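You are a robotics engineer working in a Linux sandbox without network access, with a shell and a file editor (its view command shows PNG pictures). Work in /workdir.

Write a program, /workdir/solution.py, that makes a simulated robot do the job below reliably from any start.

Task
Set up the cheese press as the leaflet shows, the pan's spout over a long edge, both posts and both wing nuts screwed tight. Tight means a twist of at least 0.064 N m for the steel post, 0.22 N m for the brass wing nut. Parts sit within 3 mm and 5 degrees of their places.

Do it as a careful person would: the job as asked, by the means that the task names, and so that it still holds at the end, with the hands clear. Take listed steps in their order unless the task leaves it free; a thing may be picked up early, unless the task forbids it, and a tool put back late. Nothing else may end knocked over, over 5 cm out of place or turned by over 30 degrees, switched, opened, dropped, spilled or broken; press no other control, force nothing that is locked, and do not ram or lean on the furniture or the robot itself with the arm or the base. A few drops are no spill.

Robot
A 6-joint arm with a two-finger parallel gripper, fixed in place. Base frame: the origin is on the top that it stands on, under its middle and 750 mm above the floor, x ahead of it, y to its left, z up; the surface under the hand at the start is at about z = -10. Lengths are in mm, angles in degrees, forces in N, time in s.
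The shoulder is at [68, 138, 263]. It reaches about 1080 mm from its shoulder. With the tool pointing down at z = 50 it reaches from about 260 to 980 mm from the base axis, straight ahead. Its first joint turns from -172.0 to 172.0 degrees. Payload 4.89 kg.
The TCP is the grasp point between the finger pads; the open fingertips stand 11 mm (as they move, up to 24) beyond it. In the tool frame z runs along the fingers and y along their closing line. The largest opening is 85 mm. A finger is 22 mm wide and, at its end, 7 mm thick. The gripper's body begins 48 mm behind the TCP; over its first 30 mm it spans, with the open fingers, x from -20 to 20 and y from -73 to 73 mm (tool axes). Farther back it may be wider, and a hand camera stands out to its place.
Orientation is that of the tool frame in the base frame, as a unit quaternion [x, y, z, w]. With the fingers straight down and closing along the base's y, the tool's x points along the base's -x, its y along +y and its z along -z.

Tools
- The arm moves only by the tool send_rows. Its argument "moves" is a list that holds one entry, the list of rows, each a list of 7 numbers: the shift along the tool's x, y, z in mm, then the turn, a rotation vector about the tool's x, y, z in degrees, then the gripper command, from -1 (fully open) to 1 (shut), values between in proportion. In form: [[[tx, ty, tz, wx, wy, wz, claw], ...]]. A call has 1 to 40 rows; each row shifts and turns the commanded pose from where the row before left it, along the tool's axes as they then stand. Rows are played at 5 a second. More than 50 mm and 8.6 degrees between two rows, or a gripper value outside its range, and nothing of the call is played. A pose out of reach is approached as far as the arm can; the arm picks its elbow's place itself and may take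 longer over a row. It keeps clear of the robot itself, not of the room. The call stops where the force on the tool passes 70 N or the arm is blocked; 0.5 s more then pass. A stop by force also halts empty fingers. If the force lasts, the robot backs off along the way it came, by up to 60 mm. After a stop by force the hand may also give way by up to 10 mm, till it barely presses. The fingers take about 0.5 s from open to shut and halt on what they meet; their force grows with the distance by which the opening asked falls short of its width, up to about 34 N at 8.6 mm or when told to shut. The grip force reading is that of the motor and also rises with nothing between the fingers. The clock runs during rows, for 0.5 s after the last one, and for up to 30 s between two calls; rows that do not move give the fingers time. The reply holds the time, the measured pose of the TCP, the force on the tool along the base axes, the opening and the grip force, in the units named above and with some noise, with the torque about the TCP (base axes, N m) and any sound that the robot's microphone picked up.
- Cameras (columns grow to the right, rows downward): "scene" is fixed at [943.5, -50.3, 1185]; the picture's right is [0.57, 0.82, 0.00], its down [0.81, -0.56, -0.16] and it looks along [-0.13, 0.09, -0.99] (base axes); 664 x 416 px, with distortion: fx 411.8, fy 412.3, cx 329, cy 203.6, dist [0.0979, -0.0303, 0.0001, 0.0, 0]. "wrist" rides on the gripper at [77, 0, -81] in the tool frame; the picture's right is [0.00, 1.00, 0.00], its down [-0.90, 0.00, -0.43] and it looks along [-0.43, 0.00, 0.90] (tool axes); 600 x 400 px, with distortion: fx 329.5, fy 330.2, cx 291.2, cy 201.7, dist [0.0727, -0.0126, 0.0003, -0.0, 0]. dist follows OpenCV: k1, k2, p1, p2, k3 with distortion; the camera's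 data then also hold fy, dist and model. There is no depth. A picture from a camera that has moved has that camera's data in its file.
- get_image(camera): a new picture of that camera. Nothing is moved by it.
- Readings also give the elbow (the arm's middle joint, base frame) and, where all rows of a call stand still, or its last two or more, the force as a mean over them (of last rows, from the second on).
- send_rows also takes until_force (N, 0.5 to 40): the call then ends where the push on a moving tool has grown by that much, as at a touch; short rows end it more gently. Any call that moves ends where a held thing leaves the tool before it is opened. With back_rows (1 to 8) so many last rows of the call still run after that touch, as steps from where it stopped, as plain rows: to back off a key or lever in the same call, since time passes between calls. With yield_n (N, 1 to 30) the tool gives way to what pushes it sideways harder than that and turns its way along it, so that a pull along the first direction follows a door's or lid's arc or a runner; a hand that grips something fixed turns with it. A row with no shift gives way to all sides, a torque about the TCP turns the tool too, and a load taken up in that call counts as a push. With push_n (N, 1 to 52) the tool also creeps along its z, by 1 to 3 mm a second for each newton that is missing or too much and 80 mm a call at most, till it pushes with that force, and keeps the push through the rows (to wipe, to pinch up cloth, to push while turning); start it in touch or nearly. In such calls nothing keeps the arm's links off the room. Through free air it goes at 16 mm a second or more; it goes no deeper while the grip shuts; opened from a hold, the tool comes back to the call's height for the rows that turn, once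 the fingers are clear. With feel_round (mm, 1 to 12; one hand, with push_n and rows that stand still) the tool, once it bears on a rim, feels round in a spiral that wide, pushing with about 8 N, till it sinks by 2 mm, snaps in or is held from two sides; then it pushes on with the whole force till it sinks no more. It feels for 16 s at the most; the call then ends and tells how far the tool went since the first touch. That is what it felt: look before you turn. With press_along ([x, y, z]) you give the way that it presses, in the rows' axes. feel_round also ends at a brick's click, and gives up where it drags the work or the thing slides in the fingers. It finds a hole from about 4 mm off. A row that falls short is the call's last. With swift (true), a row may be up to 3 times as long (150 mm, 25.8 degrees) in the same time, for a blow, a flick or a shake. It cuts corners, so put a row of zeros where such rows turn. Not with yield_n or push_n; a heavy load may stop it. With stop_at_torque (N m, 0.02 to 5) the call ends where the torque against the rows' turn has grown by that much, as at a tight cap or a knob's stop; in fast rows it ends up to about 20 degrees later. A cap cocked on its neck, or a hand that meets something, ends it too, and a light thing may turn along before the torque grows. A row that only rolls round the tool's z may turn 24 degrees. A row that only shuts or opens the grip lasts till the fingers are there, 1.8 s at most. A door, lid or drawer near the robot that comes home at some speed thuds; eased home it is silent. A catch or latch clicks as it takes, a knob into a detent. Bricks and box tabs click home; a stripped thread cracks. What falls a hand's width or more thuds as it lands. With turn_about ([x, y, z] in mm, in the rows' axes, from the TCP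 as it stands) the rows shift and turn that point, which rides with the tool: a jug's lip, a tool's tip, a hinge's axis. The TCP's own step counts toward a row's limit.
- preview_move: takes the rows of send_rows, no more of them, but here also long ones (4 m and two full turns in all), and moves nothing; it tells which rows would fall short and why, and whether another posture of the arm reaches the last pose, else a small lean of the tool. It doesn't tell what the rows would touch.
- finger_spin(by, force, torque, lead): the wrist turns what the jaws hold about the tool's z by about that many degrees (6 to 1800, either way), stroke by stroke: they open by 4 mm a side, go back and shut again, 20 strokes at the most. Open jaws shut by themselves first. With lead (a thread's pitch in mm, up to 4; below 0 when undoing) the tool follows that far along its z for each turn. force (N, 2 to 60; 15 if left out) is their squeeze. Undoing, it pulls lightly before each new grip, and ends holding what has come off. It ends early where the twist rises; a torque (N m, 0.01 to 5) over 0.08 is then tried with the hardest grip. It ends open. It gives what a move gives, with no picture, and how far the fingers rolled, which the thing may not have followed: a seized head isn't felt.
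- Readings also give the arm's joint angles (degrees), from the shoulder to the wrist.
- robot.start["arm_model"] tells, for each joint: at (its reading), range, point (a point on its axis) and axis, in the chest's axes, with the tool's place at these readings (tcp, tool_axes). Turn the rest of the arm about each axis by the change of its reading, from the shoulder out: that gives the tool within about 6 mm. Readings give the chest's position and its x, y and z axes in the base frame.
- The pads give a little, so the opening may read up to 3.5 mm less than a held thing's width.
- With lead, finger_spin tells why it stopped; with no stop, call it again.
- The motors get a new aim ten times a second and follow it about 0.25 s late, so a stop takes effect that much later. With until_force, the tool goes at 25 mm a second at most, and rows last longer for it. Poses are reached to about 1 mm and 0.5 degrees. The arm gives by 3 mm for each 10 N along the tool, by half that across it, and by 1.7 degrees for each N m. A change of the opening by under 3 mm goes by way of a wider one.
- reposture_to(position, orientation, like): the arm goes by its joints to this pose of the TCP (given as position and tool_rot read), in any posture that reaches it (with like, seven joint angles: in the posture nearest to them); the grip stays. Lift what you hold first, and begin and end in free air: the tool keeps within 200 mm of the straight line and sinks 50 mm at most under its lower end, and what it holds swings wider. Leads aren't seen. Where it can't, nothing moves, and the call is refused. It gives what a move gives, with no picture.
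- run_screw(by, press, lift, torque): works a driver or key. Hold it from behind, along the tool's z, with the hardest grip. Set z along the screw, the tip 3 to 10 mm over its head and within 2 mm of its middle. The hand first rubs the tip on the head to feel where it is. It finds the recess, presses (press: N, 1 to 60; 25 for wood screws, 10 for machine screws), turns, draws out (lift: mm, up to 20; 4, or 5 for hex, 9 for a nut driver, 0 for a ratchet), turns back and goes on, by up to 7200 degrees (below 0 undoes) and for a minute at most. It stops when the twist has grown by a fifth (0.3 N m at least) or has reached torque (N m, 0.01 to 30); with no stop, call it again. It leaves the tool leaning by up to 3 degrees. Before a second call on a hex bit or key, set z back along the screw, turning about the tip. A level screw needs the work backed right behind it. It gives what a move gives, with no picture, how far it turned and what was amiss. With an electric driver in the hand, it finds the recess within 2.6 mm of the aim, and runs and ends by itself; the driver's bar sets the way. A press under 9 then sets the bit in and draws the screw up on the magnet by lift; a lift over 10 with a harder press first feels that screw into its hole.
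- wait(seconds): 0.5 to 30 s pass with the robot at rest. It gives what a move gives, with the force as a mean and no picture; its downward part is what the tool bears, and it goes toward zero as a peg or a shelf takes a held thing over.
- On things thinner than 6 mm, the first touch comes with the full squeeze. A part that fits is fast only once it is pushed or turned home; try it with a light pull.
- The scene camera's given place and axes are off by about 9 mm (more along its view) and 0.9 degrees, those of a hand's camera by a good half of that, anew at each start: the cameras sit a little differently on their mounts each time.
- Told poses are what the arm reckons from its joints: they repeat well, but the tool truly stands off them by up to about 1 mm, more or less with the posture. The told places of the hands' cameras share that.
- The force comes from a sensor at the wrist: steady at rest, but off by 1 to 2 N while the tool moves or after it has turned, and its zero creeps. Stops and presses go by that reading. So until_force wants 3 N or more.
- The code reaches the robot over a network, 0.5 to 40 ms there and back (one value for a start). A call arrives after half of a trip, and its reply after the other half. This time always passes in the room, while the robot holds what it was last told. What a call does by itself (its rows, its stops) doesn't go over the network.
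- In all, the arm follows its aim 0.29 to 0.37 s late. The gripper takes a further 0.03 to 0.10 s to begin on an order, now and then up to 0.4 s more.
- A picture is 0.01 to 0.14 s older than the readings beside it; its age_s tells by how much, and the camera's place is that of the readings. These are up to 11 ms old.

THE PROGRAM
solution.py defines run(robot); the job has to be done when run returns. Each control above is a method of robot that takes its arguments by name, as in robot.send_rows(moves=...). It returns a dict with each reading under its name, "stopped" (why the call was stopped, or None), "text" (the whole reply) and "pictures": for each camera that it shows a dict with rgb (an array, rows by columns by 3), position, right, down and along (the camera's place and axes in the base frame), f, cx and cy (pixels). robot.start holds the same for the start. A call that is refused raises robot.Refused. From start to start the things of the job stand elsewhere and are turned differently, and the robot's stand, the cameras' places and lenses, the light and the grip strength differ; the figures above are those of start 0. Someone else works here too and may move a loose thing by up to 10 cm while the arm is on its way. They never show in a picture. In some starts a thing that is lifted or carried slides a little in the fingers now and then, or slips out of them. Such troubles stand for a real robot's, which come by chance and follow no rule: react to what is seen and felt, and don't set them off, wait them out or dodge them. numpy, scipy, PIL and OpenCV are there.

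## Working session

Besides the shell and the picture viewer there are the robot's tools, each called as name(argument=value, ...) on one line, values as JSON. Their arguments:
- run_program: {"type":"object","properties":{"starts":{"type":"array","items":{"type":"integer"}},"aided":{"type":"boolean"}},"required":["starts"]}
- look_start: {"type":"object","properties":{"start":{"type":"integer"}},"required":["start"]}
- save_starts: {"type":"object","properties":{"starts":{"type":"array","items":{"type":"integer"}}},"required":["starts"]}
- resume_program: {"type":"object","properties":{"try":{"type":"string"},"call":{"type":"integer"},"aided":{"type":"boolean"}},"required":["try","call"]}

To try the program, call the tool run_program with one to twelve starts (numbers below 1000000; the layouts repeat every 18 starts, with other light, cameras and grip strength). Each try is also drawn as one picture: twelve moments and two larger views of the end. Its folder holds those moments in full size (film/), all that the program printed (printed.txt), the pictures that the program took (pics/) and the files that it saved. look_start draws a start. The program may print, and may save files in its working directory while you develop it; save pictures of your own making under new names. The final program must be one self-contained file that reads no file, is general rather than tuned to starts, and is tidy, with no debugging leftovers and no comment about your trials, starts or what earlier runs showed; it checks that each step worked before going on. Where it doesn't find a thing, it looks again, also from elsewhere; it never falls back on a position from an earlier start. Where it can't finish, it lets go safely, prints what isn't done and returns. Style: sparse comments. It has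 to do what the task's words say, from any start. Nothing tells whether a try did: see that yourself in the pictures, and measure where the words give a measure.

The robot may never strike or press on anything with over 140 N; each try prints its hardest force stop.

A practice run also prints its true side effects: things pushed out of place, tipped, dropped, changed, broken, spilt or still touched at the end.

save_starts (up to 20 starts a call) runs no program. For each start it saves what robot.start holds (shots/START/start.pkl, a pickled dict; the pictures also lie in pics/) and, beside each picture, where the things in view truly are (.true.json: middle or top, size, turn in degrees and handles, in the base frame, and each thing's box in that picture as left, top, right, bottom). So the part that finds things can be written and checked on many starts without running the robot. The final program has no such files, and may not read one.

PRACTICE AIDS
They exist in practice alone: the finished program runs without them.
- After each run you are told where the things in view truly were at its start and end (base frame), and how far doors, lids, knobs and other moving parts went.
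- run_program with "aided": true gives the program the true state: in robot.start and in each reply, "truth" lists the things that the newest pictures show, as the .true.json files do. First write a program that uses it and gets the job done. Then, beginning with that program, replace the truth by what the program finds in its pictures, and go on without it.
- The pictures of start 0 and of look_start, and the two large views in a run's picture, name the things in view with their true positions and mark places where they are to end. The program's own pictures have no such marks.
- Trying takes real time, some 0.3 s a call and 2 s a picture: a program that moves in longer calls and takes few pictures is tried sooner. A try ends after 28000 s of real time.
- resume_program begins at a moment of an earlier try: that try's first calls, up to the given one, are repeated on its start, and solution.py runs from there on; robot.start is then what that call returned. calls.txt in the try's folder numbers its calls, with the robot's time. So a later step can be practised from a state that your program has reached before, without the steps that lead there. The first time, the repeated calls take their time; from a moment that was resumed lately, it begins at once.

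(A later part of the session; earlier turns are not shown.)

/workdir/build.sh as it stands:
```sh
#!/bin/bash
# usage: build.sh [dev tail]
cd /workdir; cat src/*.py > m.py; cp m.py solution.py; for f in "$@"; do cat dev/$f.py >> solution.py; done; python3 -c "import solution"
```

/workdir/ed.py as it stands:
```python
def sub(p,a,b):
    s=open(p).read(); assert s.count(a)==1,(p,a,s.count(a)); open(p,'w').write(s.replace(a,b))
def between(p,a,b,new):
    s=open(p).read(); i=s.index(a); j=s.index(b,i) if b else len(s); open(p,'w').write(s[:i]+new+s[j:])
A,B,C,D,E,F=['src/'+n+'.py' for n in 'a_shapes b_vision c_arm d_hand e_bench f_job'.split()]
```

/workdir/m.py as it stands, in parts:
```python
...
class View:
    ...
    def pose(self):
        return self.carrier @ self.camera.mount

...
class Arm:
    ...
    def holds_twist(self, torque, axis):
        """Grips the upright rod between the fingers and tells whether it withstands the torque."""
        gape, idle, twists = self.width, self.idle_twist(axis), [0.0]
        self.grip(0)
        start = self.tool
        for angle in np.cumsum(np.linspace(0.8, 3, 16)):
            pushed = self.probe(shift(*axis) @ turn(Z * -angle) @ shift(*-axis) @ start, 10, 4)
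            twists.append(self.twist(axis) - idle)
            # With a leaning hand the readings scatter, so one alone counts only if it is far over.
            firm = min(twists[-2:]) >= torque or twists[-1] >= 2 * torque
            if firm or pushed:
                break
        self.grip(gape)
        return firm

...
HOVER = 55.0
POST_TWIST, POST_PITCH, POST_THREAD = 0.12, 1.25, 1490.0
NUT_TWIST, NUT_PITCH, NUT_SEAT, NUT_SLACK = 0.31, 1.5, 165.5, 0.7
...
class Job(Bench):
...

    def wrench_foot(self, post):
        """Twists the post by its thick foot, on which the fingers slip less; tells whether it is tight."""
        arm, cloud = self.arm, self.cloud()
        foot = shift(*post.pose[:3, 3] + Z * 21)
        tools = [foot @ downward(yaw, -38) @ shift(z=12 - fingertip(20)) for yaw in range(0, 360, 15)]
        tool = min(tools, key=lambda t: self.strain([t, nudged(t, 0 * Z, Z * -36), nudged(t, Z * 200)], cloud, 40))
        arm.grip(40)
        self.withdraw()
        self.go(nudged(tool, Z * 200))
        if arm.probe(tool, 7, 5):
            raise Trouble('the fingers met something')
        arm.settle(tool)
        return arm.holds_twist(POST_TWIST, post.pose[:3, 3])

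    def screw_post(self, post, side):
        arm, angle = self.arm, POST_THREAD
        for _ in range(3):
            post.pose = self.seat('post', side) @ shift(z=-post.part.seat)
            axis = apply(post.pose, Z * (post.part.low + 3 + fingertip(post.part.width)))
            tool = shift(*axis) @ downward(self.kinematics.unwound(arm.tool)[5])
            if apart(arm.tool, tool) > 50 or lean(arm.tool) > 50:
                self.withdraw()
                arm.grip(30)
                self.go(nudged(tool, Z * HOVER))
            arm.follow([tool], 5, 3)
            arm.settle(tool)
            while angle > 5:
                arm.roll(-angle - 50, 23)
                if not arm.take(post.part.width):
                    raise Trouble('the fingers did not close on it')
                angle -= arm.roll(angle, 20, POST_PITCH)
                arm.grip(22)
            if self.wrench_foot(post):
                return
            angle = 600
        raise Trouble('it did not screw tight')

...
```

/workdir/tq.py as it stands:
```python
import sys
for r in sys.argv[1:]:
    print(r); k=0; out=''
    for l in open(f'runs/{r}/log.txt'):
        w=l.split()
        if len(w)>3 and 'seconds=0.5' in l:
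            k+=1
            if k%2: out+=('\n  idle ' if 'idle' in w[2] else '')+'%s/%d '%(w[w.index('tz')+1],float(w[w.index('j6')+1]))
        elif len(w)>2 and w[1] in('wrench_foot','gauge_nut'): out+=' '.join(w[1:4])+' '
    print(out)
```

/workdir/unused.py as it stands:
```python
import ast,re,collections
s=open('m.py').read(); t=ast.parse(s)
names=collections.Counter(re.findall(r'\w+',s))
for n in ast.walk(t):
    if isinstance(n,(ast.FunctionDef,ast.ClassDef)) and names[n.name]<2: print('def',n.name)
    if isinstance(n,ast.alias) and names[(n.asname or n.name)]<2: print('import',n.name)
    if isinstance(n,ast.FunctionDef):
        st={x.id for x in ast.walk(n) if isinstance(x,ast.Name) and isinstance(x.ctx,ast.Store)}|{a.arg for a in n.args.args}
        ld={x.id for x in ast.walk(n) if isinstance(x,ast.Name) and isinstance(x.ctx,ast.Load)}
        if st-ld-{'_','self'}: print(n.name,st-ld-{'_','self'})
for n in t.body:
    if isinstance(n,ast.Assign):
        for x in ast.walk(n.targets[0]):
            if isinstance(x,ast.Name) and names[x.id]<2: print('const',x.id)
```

run_program(starts=[101,143,27,122,125,58,82,124], aided=true)

```text
start 101: the program ran to its end; ended at 368 s after 204 calls; force stops 0; side effects: none; picture: runs/028_start101/film.png
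truly, at the start (base frame, mm): marble press bed middle [656.0, 57.0, 19.0], turned 48.0 degrees; drip pan middle [370.0, -276.0, 18.0], turned 46.0 degrees; cheese mold middle [539.0, -120.0, 43.0], turned 46.0 degrees; follower disc middle [407.0, -106.0, 25.0], turned 46.0 degrees; pusher block middle [482.0, -215.0, 31.0], turned 46.0 degrees; maple press bar middle [918.0, 185.0, 24.0], turned 45.0 degrees; coil spring middle [760.0, 202.0, 24.0], turned 45.0 degrees; coil spring middle [799.0, 240.0, 24.0], turned 45.0 degrees; walnut yoke middle [873.0, 231.0, 22.0], turned 45.0 degrees; brass washer middle [1032.0, 302.0, 18.0], turned 45.0 degrees; brass washer middle [989.0, 344.0, 18.0], turned 45.0 degrees; steel post middle [840.0, 376.0, 101.0], turned 45.0 degrees; brass wing nut middle [849.0, 290.0, 19.0], turned 45.0 degrees; steel post middle [897.0, 433.0, 101.0], turned 45.0 degrees; brass wing nut middle [909.0, 350.0, 19.0], turned 45.0 degrees; curd board middle [419.0, -173.0, 4.0], turned 46.0 degrees
truly, at the end (base frame, mm): marble press bed middle [656.0, 57.0, 19.0], turned 47.0 degrees; drip pan middle [370.0, -276.0, 18.0], turned 46.0 degrees; cheese mold middle [539.0, -120.0, 43.0], turned 46.0 degrees; follower disc middle [407.0, -106.0, 25.0], turned 46.0 degrees; pusher block middle [482.0, -215.0, 31.0], turned 46.0 degrees; maple press bar middle [918.0, 185.0, 24.0], turned 45.0 degrees; coil spring middle [760.0, 202.0, 24.0], turned 45.0 degrees; coil spring middle [799.0, 240.0, 24.0], turned 45.0 degrees; walnut yoke middle [873.0, 231.0, 22.0], turned 45.0 degrees; brass washer middle [1032.0, 302.0, 18.0], turned 45.0 degrees; brass washer middle [989.0, 344.0, 18.0], turned 45.0 degrees; steel post middle [591.0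, -13.0, 118.0], turned 4.0 degrees; brass wing nut middle [849.0, 290.0, 19.0], turned 45.0 degrees; steel post middle [720.0, 127.0, 118.0], turned -27.0 degrees; brass wing nut middle [909.0, 350.0, 19.0], turned 45.0 degrees; press parts board middle [875.0, 277.0, 10.0], turned 45.0 degrees
[204] Stopped: posts only
[204] Not done: pan, mold, follower, pusher, bar, spring, spring, yoke, washer, washer, nut, nut, tightening the nuts cpu 45

start 143: the program ran to its end; ended at 439 s after 249 calls; force stops 0; side effects: none; picture: runs/028_start143/film.png
truly, at the start (base frame, mm): marble press bed middle [632.0, 85.0, 19.0], turned 43.0 degrees; drip pan middle [342.0, -276.0, 18.0], turned 42.0 degrees; cheese mold middle [523.0, -134.0, 43.0], turned 42.0 degrees; follower disc middle [392.0, -110.0, 25.0], turned 42.0 degrees; pusher block middle [459.0, -224.0, 31.0], turned 42.0 degrees; maple press bar middle [918.0, 185.0, 24.0], turned 45.0 degrees; coil spring middle [760.0, 202.0, 24.0], turned 45.0 degrees; coil spring middle [799.0, 240.0, 24.0], turned 45.0 degrees; walnut yoke middle [873.0, 231.0, 22.0], turned 45.0 degrees; brass washer middle [1032.0, 302.0, 18.0], turned 45.0 degrees; brass washer middle [989.0, 344.0, 18.0], turned 45.0 degrees; steel post middle [840.0, 376.0, 101.0], turned 45.0 degrees; brass wing nut middle [849.0, 290.0, 19.0], turned 45.0 degrees; steel post middle [897.0, 433.0, 101.0], turned 45.0 degrees; brass wing nut middle [909.0, 350.0, 19.0], turned 45.0 degrees; cheese press leaflet middle [332.0, 305.0, 133.0], turned 56.0 degrees
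truly, at the end (base frame, mm): marble press bed middle [631.0, 87.0, 19.0], turned 44.0 degrees; drip pan middle [342.0, -276.0, 18.0], turned 42.0 degrees; cheese mold middle [523.0, -134.0, 43.0], turned 42.0 degrees; follower disc middle [392.0, -110.0, 25.0], turned 42.0 degrees; pusher block middle [459.0, -224.0, 31.0], turned 42.0 degrees; maple press bar middle [918.0, 185.0, 24.0], turned 45.0 degrees; coil spring middle [760.0, 202.0, 24.0], turned 45.0 degrees; coil spring middle [799.0, 240.0, 24.0], turned 45.0 degrees; walnut yoke middle [873.0, 231.0, 22.0], turned 45.0 degrees; brass washer middle [1032.0, 302.0, 18.0], turned 45.0 degrees; brass washer middle [989.0, 344.0, 18.0], turned 45.0 degrees; steel post middle [562.0, 21.0, 118.0], turned -1.0 degrees; brass wing nut middle [849.0, 290.0, 19.0], turned 45.0 degrees; steel post middle [700.0, 152.0, 118.0], turned -32.0 degrees; brass wing nut middle [909.0, 350.0, 19.0], turned 45.0 degrees; press parts board middle [875.0, 277.0, 10.0], turned 45.0 degrees
[249] Stopped: posts only
[249] Not done: pan, mold, follower, pusher, bar, spring, spring, yoke, washer, washer, nut, nut, tightening the nuts cpu 62

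start 27: the program ran to its end; ended at 558 s after 304 calls; force stops 0; side effects: none; picture: runs/028_start27/film.png
truly, at the start (base frame, mm): marble press bed middle [632.0, 78.0, 19.0], turned 47.0 degrees; drip pan middle [368.0, -280.0, 18.0], turned 44.0 degrees; cheese mold middle [543.0, -129.0, 43.0], turned 44.0 degrees; follower disc middle [411.0, -111.0, 25.0], turned 44.0 degrees; pusher block middle [482.0, -223.0, 31.0], turned 44.0 degrees; maple press bar middle [918.0, 185.0, 24.0], turned 45.0 degrees; coil spring middle [760.0, 201.0, 24.0], turned 45.0 degrees; coil spring middle [799.0, 240.0, 24.0], turned 45.0 degrees; walnut yoke middle [873.0, 230.0, 22.0], turned 45.0 degrees; brass washer middle [1032.0, 302.0, 18.0], turned 45.0 degrees; brass washer middle [989.0, 344.0, 18.0], turned 45.0 degrees; steel post middle [840.0, 376.0, 101.0], turned 45.0 degrees; brass wing nut middle [849.0, 290.0, 19.0], turned 45.0 degrees; steel post middle [897.0, 433.0, 101.0], turned 45.0 degrees; brass wing nut middle [909.0, 350.0, 19.0], turned 45.0 degrees; cheese press leaflet middle [351.0, 306.0, 133.0], turned 55.0 degrees
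truly, at the end (base frame, mm): marble press bed middle [633.0, 78.0, 19.0], turned 47.0 degrees; drip pan middle [368.0, -280.0, 18.0], turned 44.0 degrees; cheese mold middle [543.0, -129.0, 43.0], turned 44.0 degrees; follower disc middle [411.0, -111.0, 25.0], turned 44.0 degrees; pusher block middle [482.0, -223.0, 31.0], turned 44.0 degrees; maple press bar middle [918.0, 185.0, 24.0], turned 45.0 degrees; coil spring middle [760.0, 201.0, 24.0], turned 45.0 degrees; coil spring middle [799.0, 240.0, 24.0], turned 45.0 degrees; walnut yoke middle [873.0, 230.0, 22.0], turned 45.0 degrees; brass washer middle [1032.0, 302.0, 18.0], turned 45.0 degrees; brass washer middle [989.0, 344.0, 18.0], turned 45.0 degrees; steel post middle [568.0, 9.0, 118.0], turned 2.0 degrees; brass wing nut middle [849.0, 290.0, 19.0], turned 45.0 degrees; steel post middle [697.0, 148.0, 118.0], turned -28.0 degrees; brass wing nut middle [909.0, 350.0, 19.0], turned 45.0 degrees; press parts board middle [875.0, 277.0, 10.0], turned 45.0 degrees
[304] Stopped: posts only
[304] Not done: pan, mold, follower, pusher, bar, spring, spring, yoke, washer, washer, nut, nut, tightening the nuts cpu 94

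start 122: the program ran to its end; ended at 361 s after 178 calls; force stops 0; side effects: none; picture: runs/028_start122/film.png
truly, at the start (base frame, mm): marble press bed middle [664.0, 56.0, 19.0], turned 43.0 degrees; drip pan middle [350.0, -270.0, 18.0], turned 41.0 degrees; cheese mold middle [532.0, -128.0, 43.0], turned 41.0 degrees; follower disc middle [401.0, -103.0, 25.0], turned 41.0 degrees; pusher block middle [467.0, -218.0, 31.0], turned 41.0 degrees; maple press bar middle [918.0, 185.0, 24.0], turned 45.0 degrees; coil spring middle [760.0, 201.0, 24.0], turned 45.0 degrees; coil spring middle [799.0, 240.0, 24.0], turned 45.0 degrees; walnut yoke middle [873.0, 230.0, 22.0], turned 45.0 degrees; brass washer middle [1032.0, 302.0, 18.0], turned 45.0 degrees; brass washer middle [989.0, 344.0, 18.0], turned 45.0 degrees; steel post middle [840.0, 376.0, 101.0], turned 45.0 degrees; brass wing nut middle [849.0, 290.0, 19.0], turned 45.0 degrees; steel post middle [897.0, 433.0, 101.0], turned 45.0 degrees; brass wing nut middle [909.0, 350.0, 19.0], turned 45.0 degrees; cheese press leaflet middle [366.0, 305.0, 133.0], turned 43.0 degrees
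truly, at the end (base frame, mm): marble press bed middle [664.0, 56.0, 19.0], turned 42.0 degrees; drip pan middle [350.0, -270.0, 18.0], turned 41.0 degrees; cheese mold middle [532.0, -128.0, 43.0], turned 41.0 degrees; follower disc middle [401.0, -103.0, 25.0], turned 41.0 degrees; pusher block middle [467.0, -218.0, 31.0], turned 41.0 degrees; maple press bar middle [918.0, 185.0, 24.0], turned 45.0 degrees; coil spring middle [760.0, 201.0, 24.0], turned 45.0 degrees; coil spring middle [799.0, 240.0, 24.0], turned 45.0 degrees; walnut yoke middle [873.0, 230.0, 22.0], turned 45.0 degrees; brass washer middle [1032.0, 302.0, 18.0], turned 45.0 degrees; brass washer middle [989.0, 344.0, 18.0], turned 45.0 degrees; steel post middle [594.0, -8.0, 118.0], turned -2.0 degrees; brass wing nut middle [849.0, 290.0, 19.0], turned 45.0 degrees; steel post middle [734.0, 120.0, 118.0], turned -33.0 degrees; brass wing nut middle [909.0, 350.0, 19.0], turned 45.0 degrees; press parts board middle [875.0, 277.0, 10.0], turned 45.0 degrees
[178] Stopped: posts only
[178] Not done: pan, mold, follower, pusher, bar, spring, spring, yoke, washer, washer, nut, nut, tightening the nuts cpu 46

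start 125: the program ran to its end; ended at 410 s after 220 calls; force stops 0; side effects: none; picture: runs/028_start125/film.png
truly, at the start (base frame, mm): marble press bed middle [632.0, 85.0, 19.0], turned 43.0 degrees; drip pan middle [342.0, -276.0, 18.0], turned 42.0 degrees; cheese mold middle [523.0, -134.0, 43.0], turned 42.0 degrees; follower disc middle [392.0, -110.0, 25.0], turned 42.0 degrees; pusher block middle [459.0, -224.0, 31.0], turned 42.0 degrees; maple press bar middle [918.0, 185.0, 24.0], turned 45.0 degrees; coil spring middle [760.0, 201.0, 24.0], turned 45.0 degrees; coil spring middle [799.0, 240.0, 24.0], turned 45.0 degrees; walnut yoke middle [873.0, 230.0, 22.0], turned 45.0 degrees; brass washer middle [1032.0, 302.0, 18.0], turned 45.0 degrees; brass washer middle [989.0, 344.0, 18.0], turned 45.0 degrees; steel post middle [840.0, 376.0, 101.0], turned 45.0 degrees; brass wing nut middle [849.0, 290.0, 19.0], turned 45.0 degrees; steel post middle [897.0, 433.0, 101.0], turned 45.0 degrees; brass wing nut middle [909.0, 350.0, 19.0], turned 45.0 degrees; cheese press leaflet middle [332.0, 305.0, 133.0], turned 56.0 degrees
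truly, at the end (base frame, mm): marble press bed middle [632.0, 85.0, 19.0], turned 43.0 degrees; drip pan middle [342.0, -276.0, 18.0], turned 42.0 degrees; cheese mold middle [523.0, -134.0, 43.0], turned 42.0 degrees; follower disc middle [392.0, -110.0, 25.0], turned 42.0 degrees; pusher block middle [459.0, -224.0, 31.0], turned 42.0 degrees; maple press bar middle [918.0, 185.0, 24.0], turned 45.0 degrees; coil spring middle [760.0, 201.0, 24.0], turned 45.0 degrees; coil spring middle [799.0, 240.0, 24.0], turned 45.0 degrees; walnut yoke middle [873.0, 230.0, 22.0], turned 45.0 degrees; brass washer middle [1032.0, 302.0, 18.0], turned 45.0 degrees; brass washer middle [989.0, 344.0, 18.0], turned 45.0 degrees; steel post middle [562.0, 20.0, 118.0], turned 0.0 degrees; brass wing nut middle [849.0, 290.0, 19.0], turned 45.0 degrees; steel post middle [701.0, 150.0, 118.0], turned -32.0 degrees; brass wing nut middle [909.0, 350.0, 19.0], turned 45.0 degrees; press parts board middle [875.0, 277.0, 10.0], turned 45.0 degrees
[220] Stopped: posts only
[220] Not done: pan, mold, follower, pusher, bar, spring, spring, yoke, washer, washer, nut, nut, tightening the nuts cpu 60

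start 58: the program ran to its end; ended at 350 s after 186 calls; force stops 0; side effects: none; picture: runs/028_start58/film.png
truly, at the start (base frame, mm): marble press bed middle [746.0, -48.0, 9.0], turned 91.0 degrees; drip pan middle [796.0, -501.0, 8.0], turned 83.0 degrees; cheese mold middle [839.0, -275.0, 33.0], turned 83.0 degrees; follower disc middle [724.0, -342.0, 15.0], turned 83.0 degrees; pusher block middle [850.0, -385.0, 21.0], turned 83.0 degrees; maple press bar middle [868.0, 230.0, 14.0], turned 90.0 degrees; coil spring middle [745.0, 130.0, 14.0], turned 90.0 degrees; coil spring middle [745.0, 185.0, 14.0], turned 90.0 degrees; walnut yoke middle [804.0, 230.0, 12.0], turned 90.0 degrees; brass washer middle [866.0, 393.0, 8.0], turned 90.0 degrees; brass washer middle [806.0, 393.0, 8.0], turned 90.0 degrees; steel post middle [678.0, 310.0, 91.0], turned 90.0 degrees; brass wing nut middle [745.0, 255.0, 9.0], turned 90.0 degrees; steel post middle [678.0, 390.0, 91.0], turned 90.0 degrees; brass wing nut middle [745.0, 340.0, 9.0], turned 90.0 degrees; cheese press leaflet middle [358.0, 0.0, 123.0], turned 79.0 degrees
truly, at the end (base frame, mm): marble press bed middle [746.0, -48.0, 9.0], turned 91.0 degrees; drip pan middle [796.0, -501.0, 8.0], turned 83.0 degrees; cheese mold middle [839.0, -275.0, 33.0], turned 83.0 degrees; follower disc middle [724.0, -342.0, 15.0], turned 83.0 degrees; pusher block middle [850.0, -385.0, 21.0], turned 83.0 degrees; maple press bar middle [868.0, 230.0, 14.0], turned 90.0 degrees; coil spring middle [745.0, 130.0, 14.0], turned 90.0 degrees; coil spring middle [745.0, 185.0, 14.0], turned 90.0 degrees; walnut yoke middle [804.0, 230.0, 12.0], turned 90.0 degrees; brass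 washer middle [866.0, 393.0, 8.0], turned 90.0 degrees; brass washer middle [806.0, 393.0, 8.0], turned 90.0 degrees; steel post middle [748.0, -143.0, 108.0], turned 61.0 degrees; brass wing nut middle [745.0, 255.0, 9.0], turned 90.0 degrees; steel post middle [744.0, 47.0, 108.0], turned 62.0 degrees; brass wing nut middle [745.0, 340.0, 9.0], turned 90.0 degrees; press parts board middle [773.0, 265.0, 0.0], turned 90.0 degrees
[186] Stopped: posts only
[186] Not done: pan, mold, follower, pusher, bar, spring, spring, yoke, washer, washer, nut, nut, tightening the nuts cpu 47

start 82: the program ran to its end; ended at 560 s after 262 calls; force stops 0; side effects: none; picture: runs/028_start82/film.png
truly, at the start (base frame, mm): marble press bed middle [783.0, -38.0, 9.0], turned 91.0 degrees; drip pan middle [805.0, -482.0, 8.0], turned 92.0 degrees; cheese mold middle [811.0, -252.0, 33.0], turned 92.0 degrees; follower disc middle [709.0, -337.0, 15.0], turned 92.0 degrees; pusher block middle [839.0, -359.0, 21.0], turned 92.0 degrees; maple press bar middle [868.0, 230.0, 14.0], turned 90.0 degrees; coil spring middle [745.0, 130.0, 14.0], turned 90.0 degrees; coil spring middle [745.0, 185.0, 14.0], turned 90.0 degrees; walnut yoke middle [804.0, 230.0, 12.0], turned 90.0 degrees; brass washer middle [866.0, 393.0, 8.0], turned 90.0 degrees; brass washer middle [806.0, 393.0, 8.0], turned 90.0 degrees; steel post middle [678.0, 310.0, 91.0], turned 90.0 degrees; brass wing nut middle [745.0, 255.0, 9.0], turned 90.0 degrees; steel post middle [678.0, 390.0, 91.0], turned 90.0 degrees; brass wing nut middle [745.0, 340.0, 9.0], turned 90.0 degrees; cheese press leaflet middle [385.0, -141.0, 123.0], turned 104.0 degrees
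truly, at the end (base frame, mm): marble press bed middle [783.0, -38.0, 9.0], turned 91.0 degrees; drip pan middle [805.0, -482.0, 8.0], turned 92.0 degrees; cheese mold middle [811.0, -252.0, 33.0], turned 92.0 degrees; follower disc middle [709.0, -337.0, 15.0], turned 92.0 degrees; pusher block middle [839.0, -359.0, 21.0], turned 92.0 degrees; maple press bar middle [868.0, 230.0, 14.0], turned 90.0 degrees; coil spring middle [745.0, 130.0, 14.0], turned 90.0 degrees; coil spring middle [745.0, 185.0, 14.0], turned 90.0 degrees; walnut yoke middle [804.0, 230.0, 12.0], turned 90.0 degrees; brass washer middle [866.0, 393.0, 8.0], turned 90.0 degrees; brass washer middle [806.0, 393.0, 8.0], turned 90.0 degrees; steel post middle [784.0, -133.0, 108.0], turned 61.0 degrees; brass wing nut middle [745.0, 255.0, 9.0], turned 90.0 degrees; steel post middle [782.0, 57.0, 108.0], turned -107.0 degrees; brass wing nut middle [745.0, 340.0, 9.0], turned 90.0 degrees; press parts board middle [773.0, 265.0, 0.0], turned 90.0 degrees
[109] fitting the post: it left the fingers
[139] fitting the post: it has to be taken in another way
[262] Stopped: posts only
[262] Not done: pan, mold, follower, pusher, bar, spring, spring, yoke, washer, washer, nut, nut, tightening the nuts cpu 151

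start 124: the program ran to its end; ended at 381 s after 214 calls; force stops 0; side effects: none; picture: runs/028_start124/film.png
truly, at the start (base frame, mm): marble press bed middle [741.0, -45.0, 9.0], turned 92.0 degrees; drip pan middle [803.0, -504.0, 8.0], turned 94.0 degrees; cheese mold middle [802.0, -273.0, 33.0], turned 94.0 degrees; follower disc middle [702.0, -362.0, 15.0], turned 94.0 degrees; pusher block middle [834.0, -380.0, 21.0], turned 94.0 degrees; maple press bar middle [868.0, 230.0, 14.0], turned 90.0 degrees; coil spring middle [745.0, 130.0, 14.0], turned 90.0 degrees; coil spring middle [745.0, 185.0, 14.0], turned 90.0 degrees; walnut yoke middle [804.0, 230.0, 12.0], turned 90.0 degrees; brass washer middle [866.0, 393.0, 8.0], turned 90.0 degrees; brass washer middle [806.0, 393.0, 8.0], turned 90.0 degrees; steel post middle [678.0, 310.0, 91.0], turned 90.0 degrees; brass wing nut middle [745.0, 255.0, 9.0], turned 90.0 degrees; steel post middle [678.0, 390.0, 91.0], turned 90.0 degrees; brass wing nut middle [745.0, 340.0, 9.0], turned 90.0 degrees; cheese press leaflet middle [389.0, 1.0, 123.0], turned 88.0 degrees
truly, at the end (base frame, mm): marble press bed middle [741.0, -46.0, 9.0], turned 92.0 degrees; drip pan middle [803.0, -504.0, 8.0], turned 94.0 degrees; cheese mold middle [802.0, -273.0, 33.0], turned 94.0 degrees; follower disc middle [702.0, -362.0, 15.0], turned 94.0 degrees; pusher block middle [834.0, -380.0, 21.0], turned 94.0 degrees; maple press bar middle [868.0, 230.0, 14.0], turned 90.0 degrees; coil spring middle [745.0, 130.0, 14.0], turned 90.0 degrees; coil spring middle [745.0, 185.0, 14.0], turned 90.0 degrees; walnut yoke middle [804.0, 230.0, 12.0], turned 90.0 degrees; brass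 washer middle [866.0, 394.0, 8.0], turned 90.0 degrees; brass washer middle [806.0, 394.0, 8.0], turned 90.0 degrees; steel post middle [745.0, -141.0, 108.0], turned 62.0 degrees; brass wing nut middle [745.0, 255.0, 9.0], turned 90.0 degrees; steel post middle [737.0, 49.0, 108.0], turned 62.0 degrees; brass wing nut middle [745.0, 340.0, 9.0], turned 90.0 degrees; cheese press leaflet middle [389.0, 1.0, 123.0], turned 88.0 degrees
[214] Stopped: posts only
[214] Not done: pan, mold, follower, pusher, bar, spring, spring, yoke, washer, washer, nut, nut, tightening the nuts cpu 46
```

```bash
cd /workdir && ./build.sh && python3 tq.py 028_start{101,143,27,122,125,58,82,124} | cut -c1-260
```

```text
028_start101

  idle -0.02/16 0.08/17 0.1/18 -0.01/19 0.05/21 0.04/22 0.04/24 0.1/26 0.07/28 wrench_foot True cpu 
  idle 0.02/0 0.04/0 0.04/1 0.09/2 0.08/4 0.14/5 0.1/6 0.05/9 0.05/10 0.15/13 0.26/14 wrench_foot True cpu 
028_start143

  idle 0.0/2 0.1/3 0.06/4 0.17/5 0.07/7 0.09/8 0.15/10 0.21/12 wrench_foot True cpu 
  idle 0.0/1 0.09/2 0.07/3 0.0/4 0.12/5 0.1/7 0.08/9 0.01/10 0.03/12 0.11/14 0.06/16 0.04/19 0.16/22 0.2/24 wrench_foot True cpu 
028_start27

  idle 0.02/1 0.06/2 0.05/3 0.08/5 0.03/6 0.1/7 0.05/9 0.09/11 0.09/13 0.07/16 0.1/18 0.11/21 0.09/24 0.06/27 0.05/30 0.11/33 0.25/37 wrench_foot False cpu 
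  idle 0.01/1 0.21/1 0.23/3 wrench_foot True cpu 
  idle 0.0/2 0.12/2 0.07/4 0.06/4 0.15/6 0.04/7 0.09/9 0.09/10 0.09/12 0.06/15 0.14/16 0.14/20 wrench_foot True cpu 
028_start122

  idle 0.01/0 0.18/0 0.23/1 wrench_foot True cpu 
  idle -0.01/0 0.2/0 0.23/1 wrench_foot True cpu 
028_start125

  idle -0.02/2 0.02/3 0.15/4 0.06/5 0.09/7 0.13/9 wrench_foot True cpu 
  idle 0.01/1 0.04/2 0.07/4 0.1/4 0.07/5 0.12/8 0.11/8 0.06/11 0.04/13 0.08/15 0.04/17 0.1/19 0.25/22 wrench_foot True cpu 
028_start58

  idle 0.0/8 0.13/8 0.03/9 0.05/11 0.03/12 0.02/13 0.06/15 0.02/16 0.08/19 0.11/20 0.31/23 wrench_foot True cpu 
  idle -0.03/8 0.22/9 wrench_foot True cpu 
028_start82

  idle 0.01/-5 0.19/-5 0.33/-3 wrench_foot True cpu 
  idle 0.0/-5 0.11/-5 0.2/-4 0.16/-2 wrench_foot True cpu 
028_start124

  idle -0.02/8 0.02/8 0.05/10 0.02/11 0.04/12 0.02/14 0.09/15 0.05/17 0.05/19 0.17/21 0.16/23 wrench_foot True cpu 
  idle 0.0/-7 0.05/-6 0.13/-5 0.12/-4 0.09/-3 -0.03/-1 0.08/0 0.1/1 0.13/3 0.09/5 0.14/7 0.19/10 wrench_foot True cpu 
```

```bash
cd /workdir && python3 - <<'E'
from ed import *
sub(D,"twists[-1] >= 2 * torque","twists[-1] >= torque + 0.1")
sub(F,"POST_TWIST, POST_PITCH, POST_THREAD = 0.12, 1.25, 1490.0","POST_TWISTS, POST_PITCH, POST_THREAD = (0.16, 0.14, 0.11), 1.25, 1600.0")
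sub(F,"def wrench_foot(self, post):","def wrench_foot(self, post, twist):")
sub(F,"arm.holds_twist(POST_TWIST, post.pose[:3, 3])","arm.holds_twist(twist, post.pose[:3, 3])")
sub(F,'''        arm, angle = self.arm, POST_THREAD
        for _ in range(3):
''','''        arm, angle = self.arm, POST_THREAD
        for twist in POST_TWISTS:
''')
sub(F,"if self.wrench_foot(post):","if self.wrench_foot(post, twist):")
E
sed -i "s/lambda r, b, p: f\"{r}\")/lambda r, b, *p: f\"{r}\")/" dev/full.py
./build.sh && python3 unused.py; awk 'length>120' m.py; grep -n "POST_TWIST" solution.py; cmp m.py solution.py && cp solution.py final_029.py && cp -r src src_029; tail -12 solution.py
```

```text
limbs {'eye', 'step'}
limbs {'eye', 'step'}
skin {'step'}
limbs {'eye', 'step'}
crossed {'ray'}
1333:POST_TWISTS, POST_PITCH, POST_THREAD = (0.16, 0.14, 0.11), 1.25, 1600.0
1741:        for twist in POST_TWISTS:
        return parts + ['tightening the nuts'] * (not self.tight)


def run(robot):
    job = Job(robot)
    try:
        job.assemble()
    except (Trouble, Lost, robot.Refused) as trouble:
        print(f'Stopped: {trouble}')
        with suppress(Trouble, robot.Refused):
            job.let_go()
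    print('Not done: ' + ', '.join(job.undone()) if job.undone() else 'The press is set up and tight.')
```

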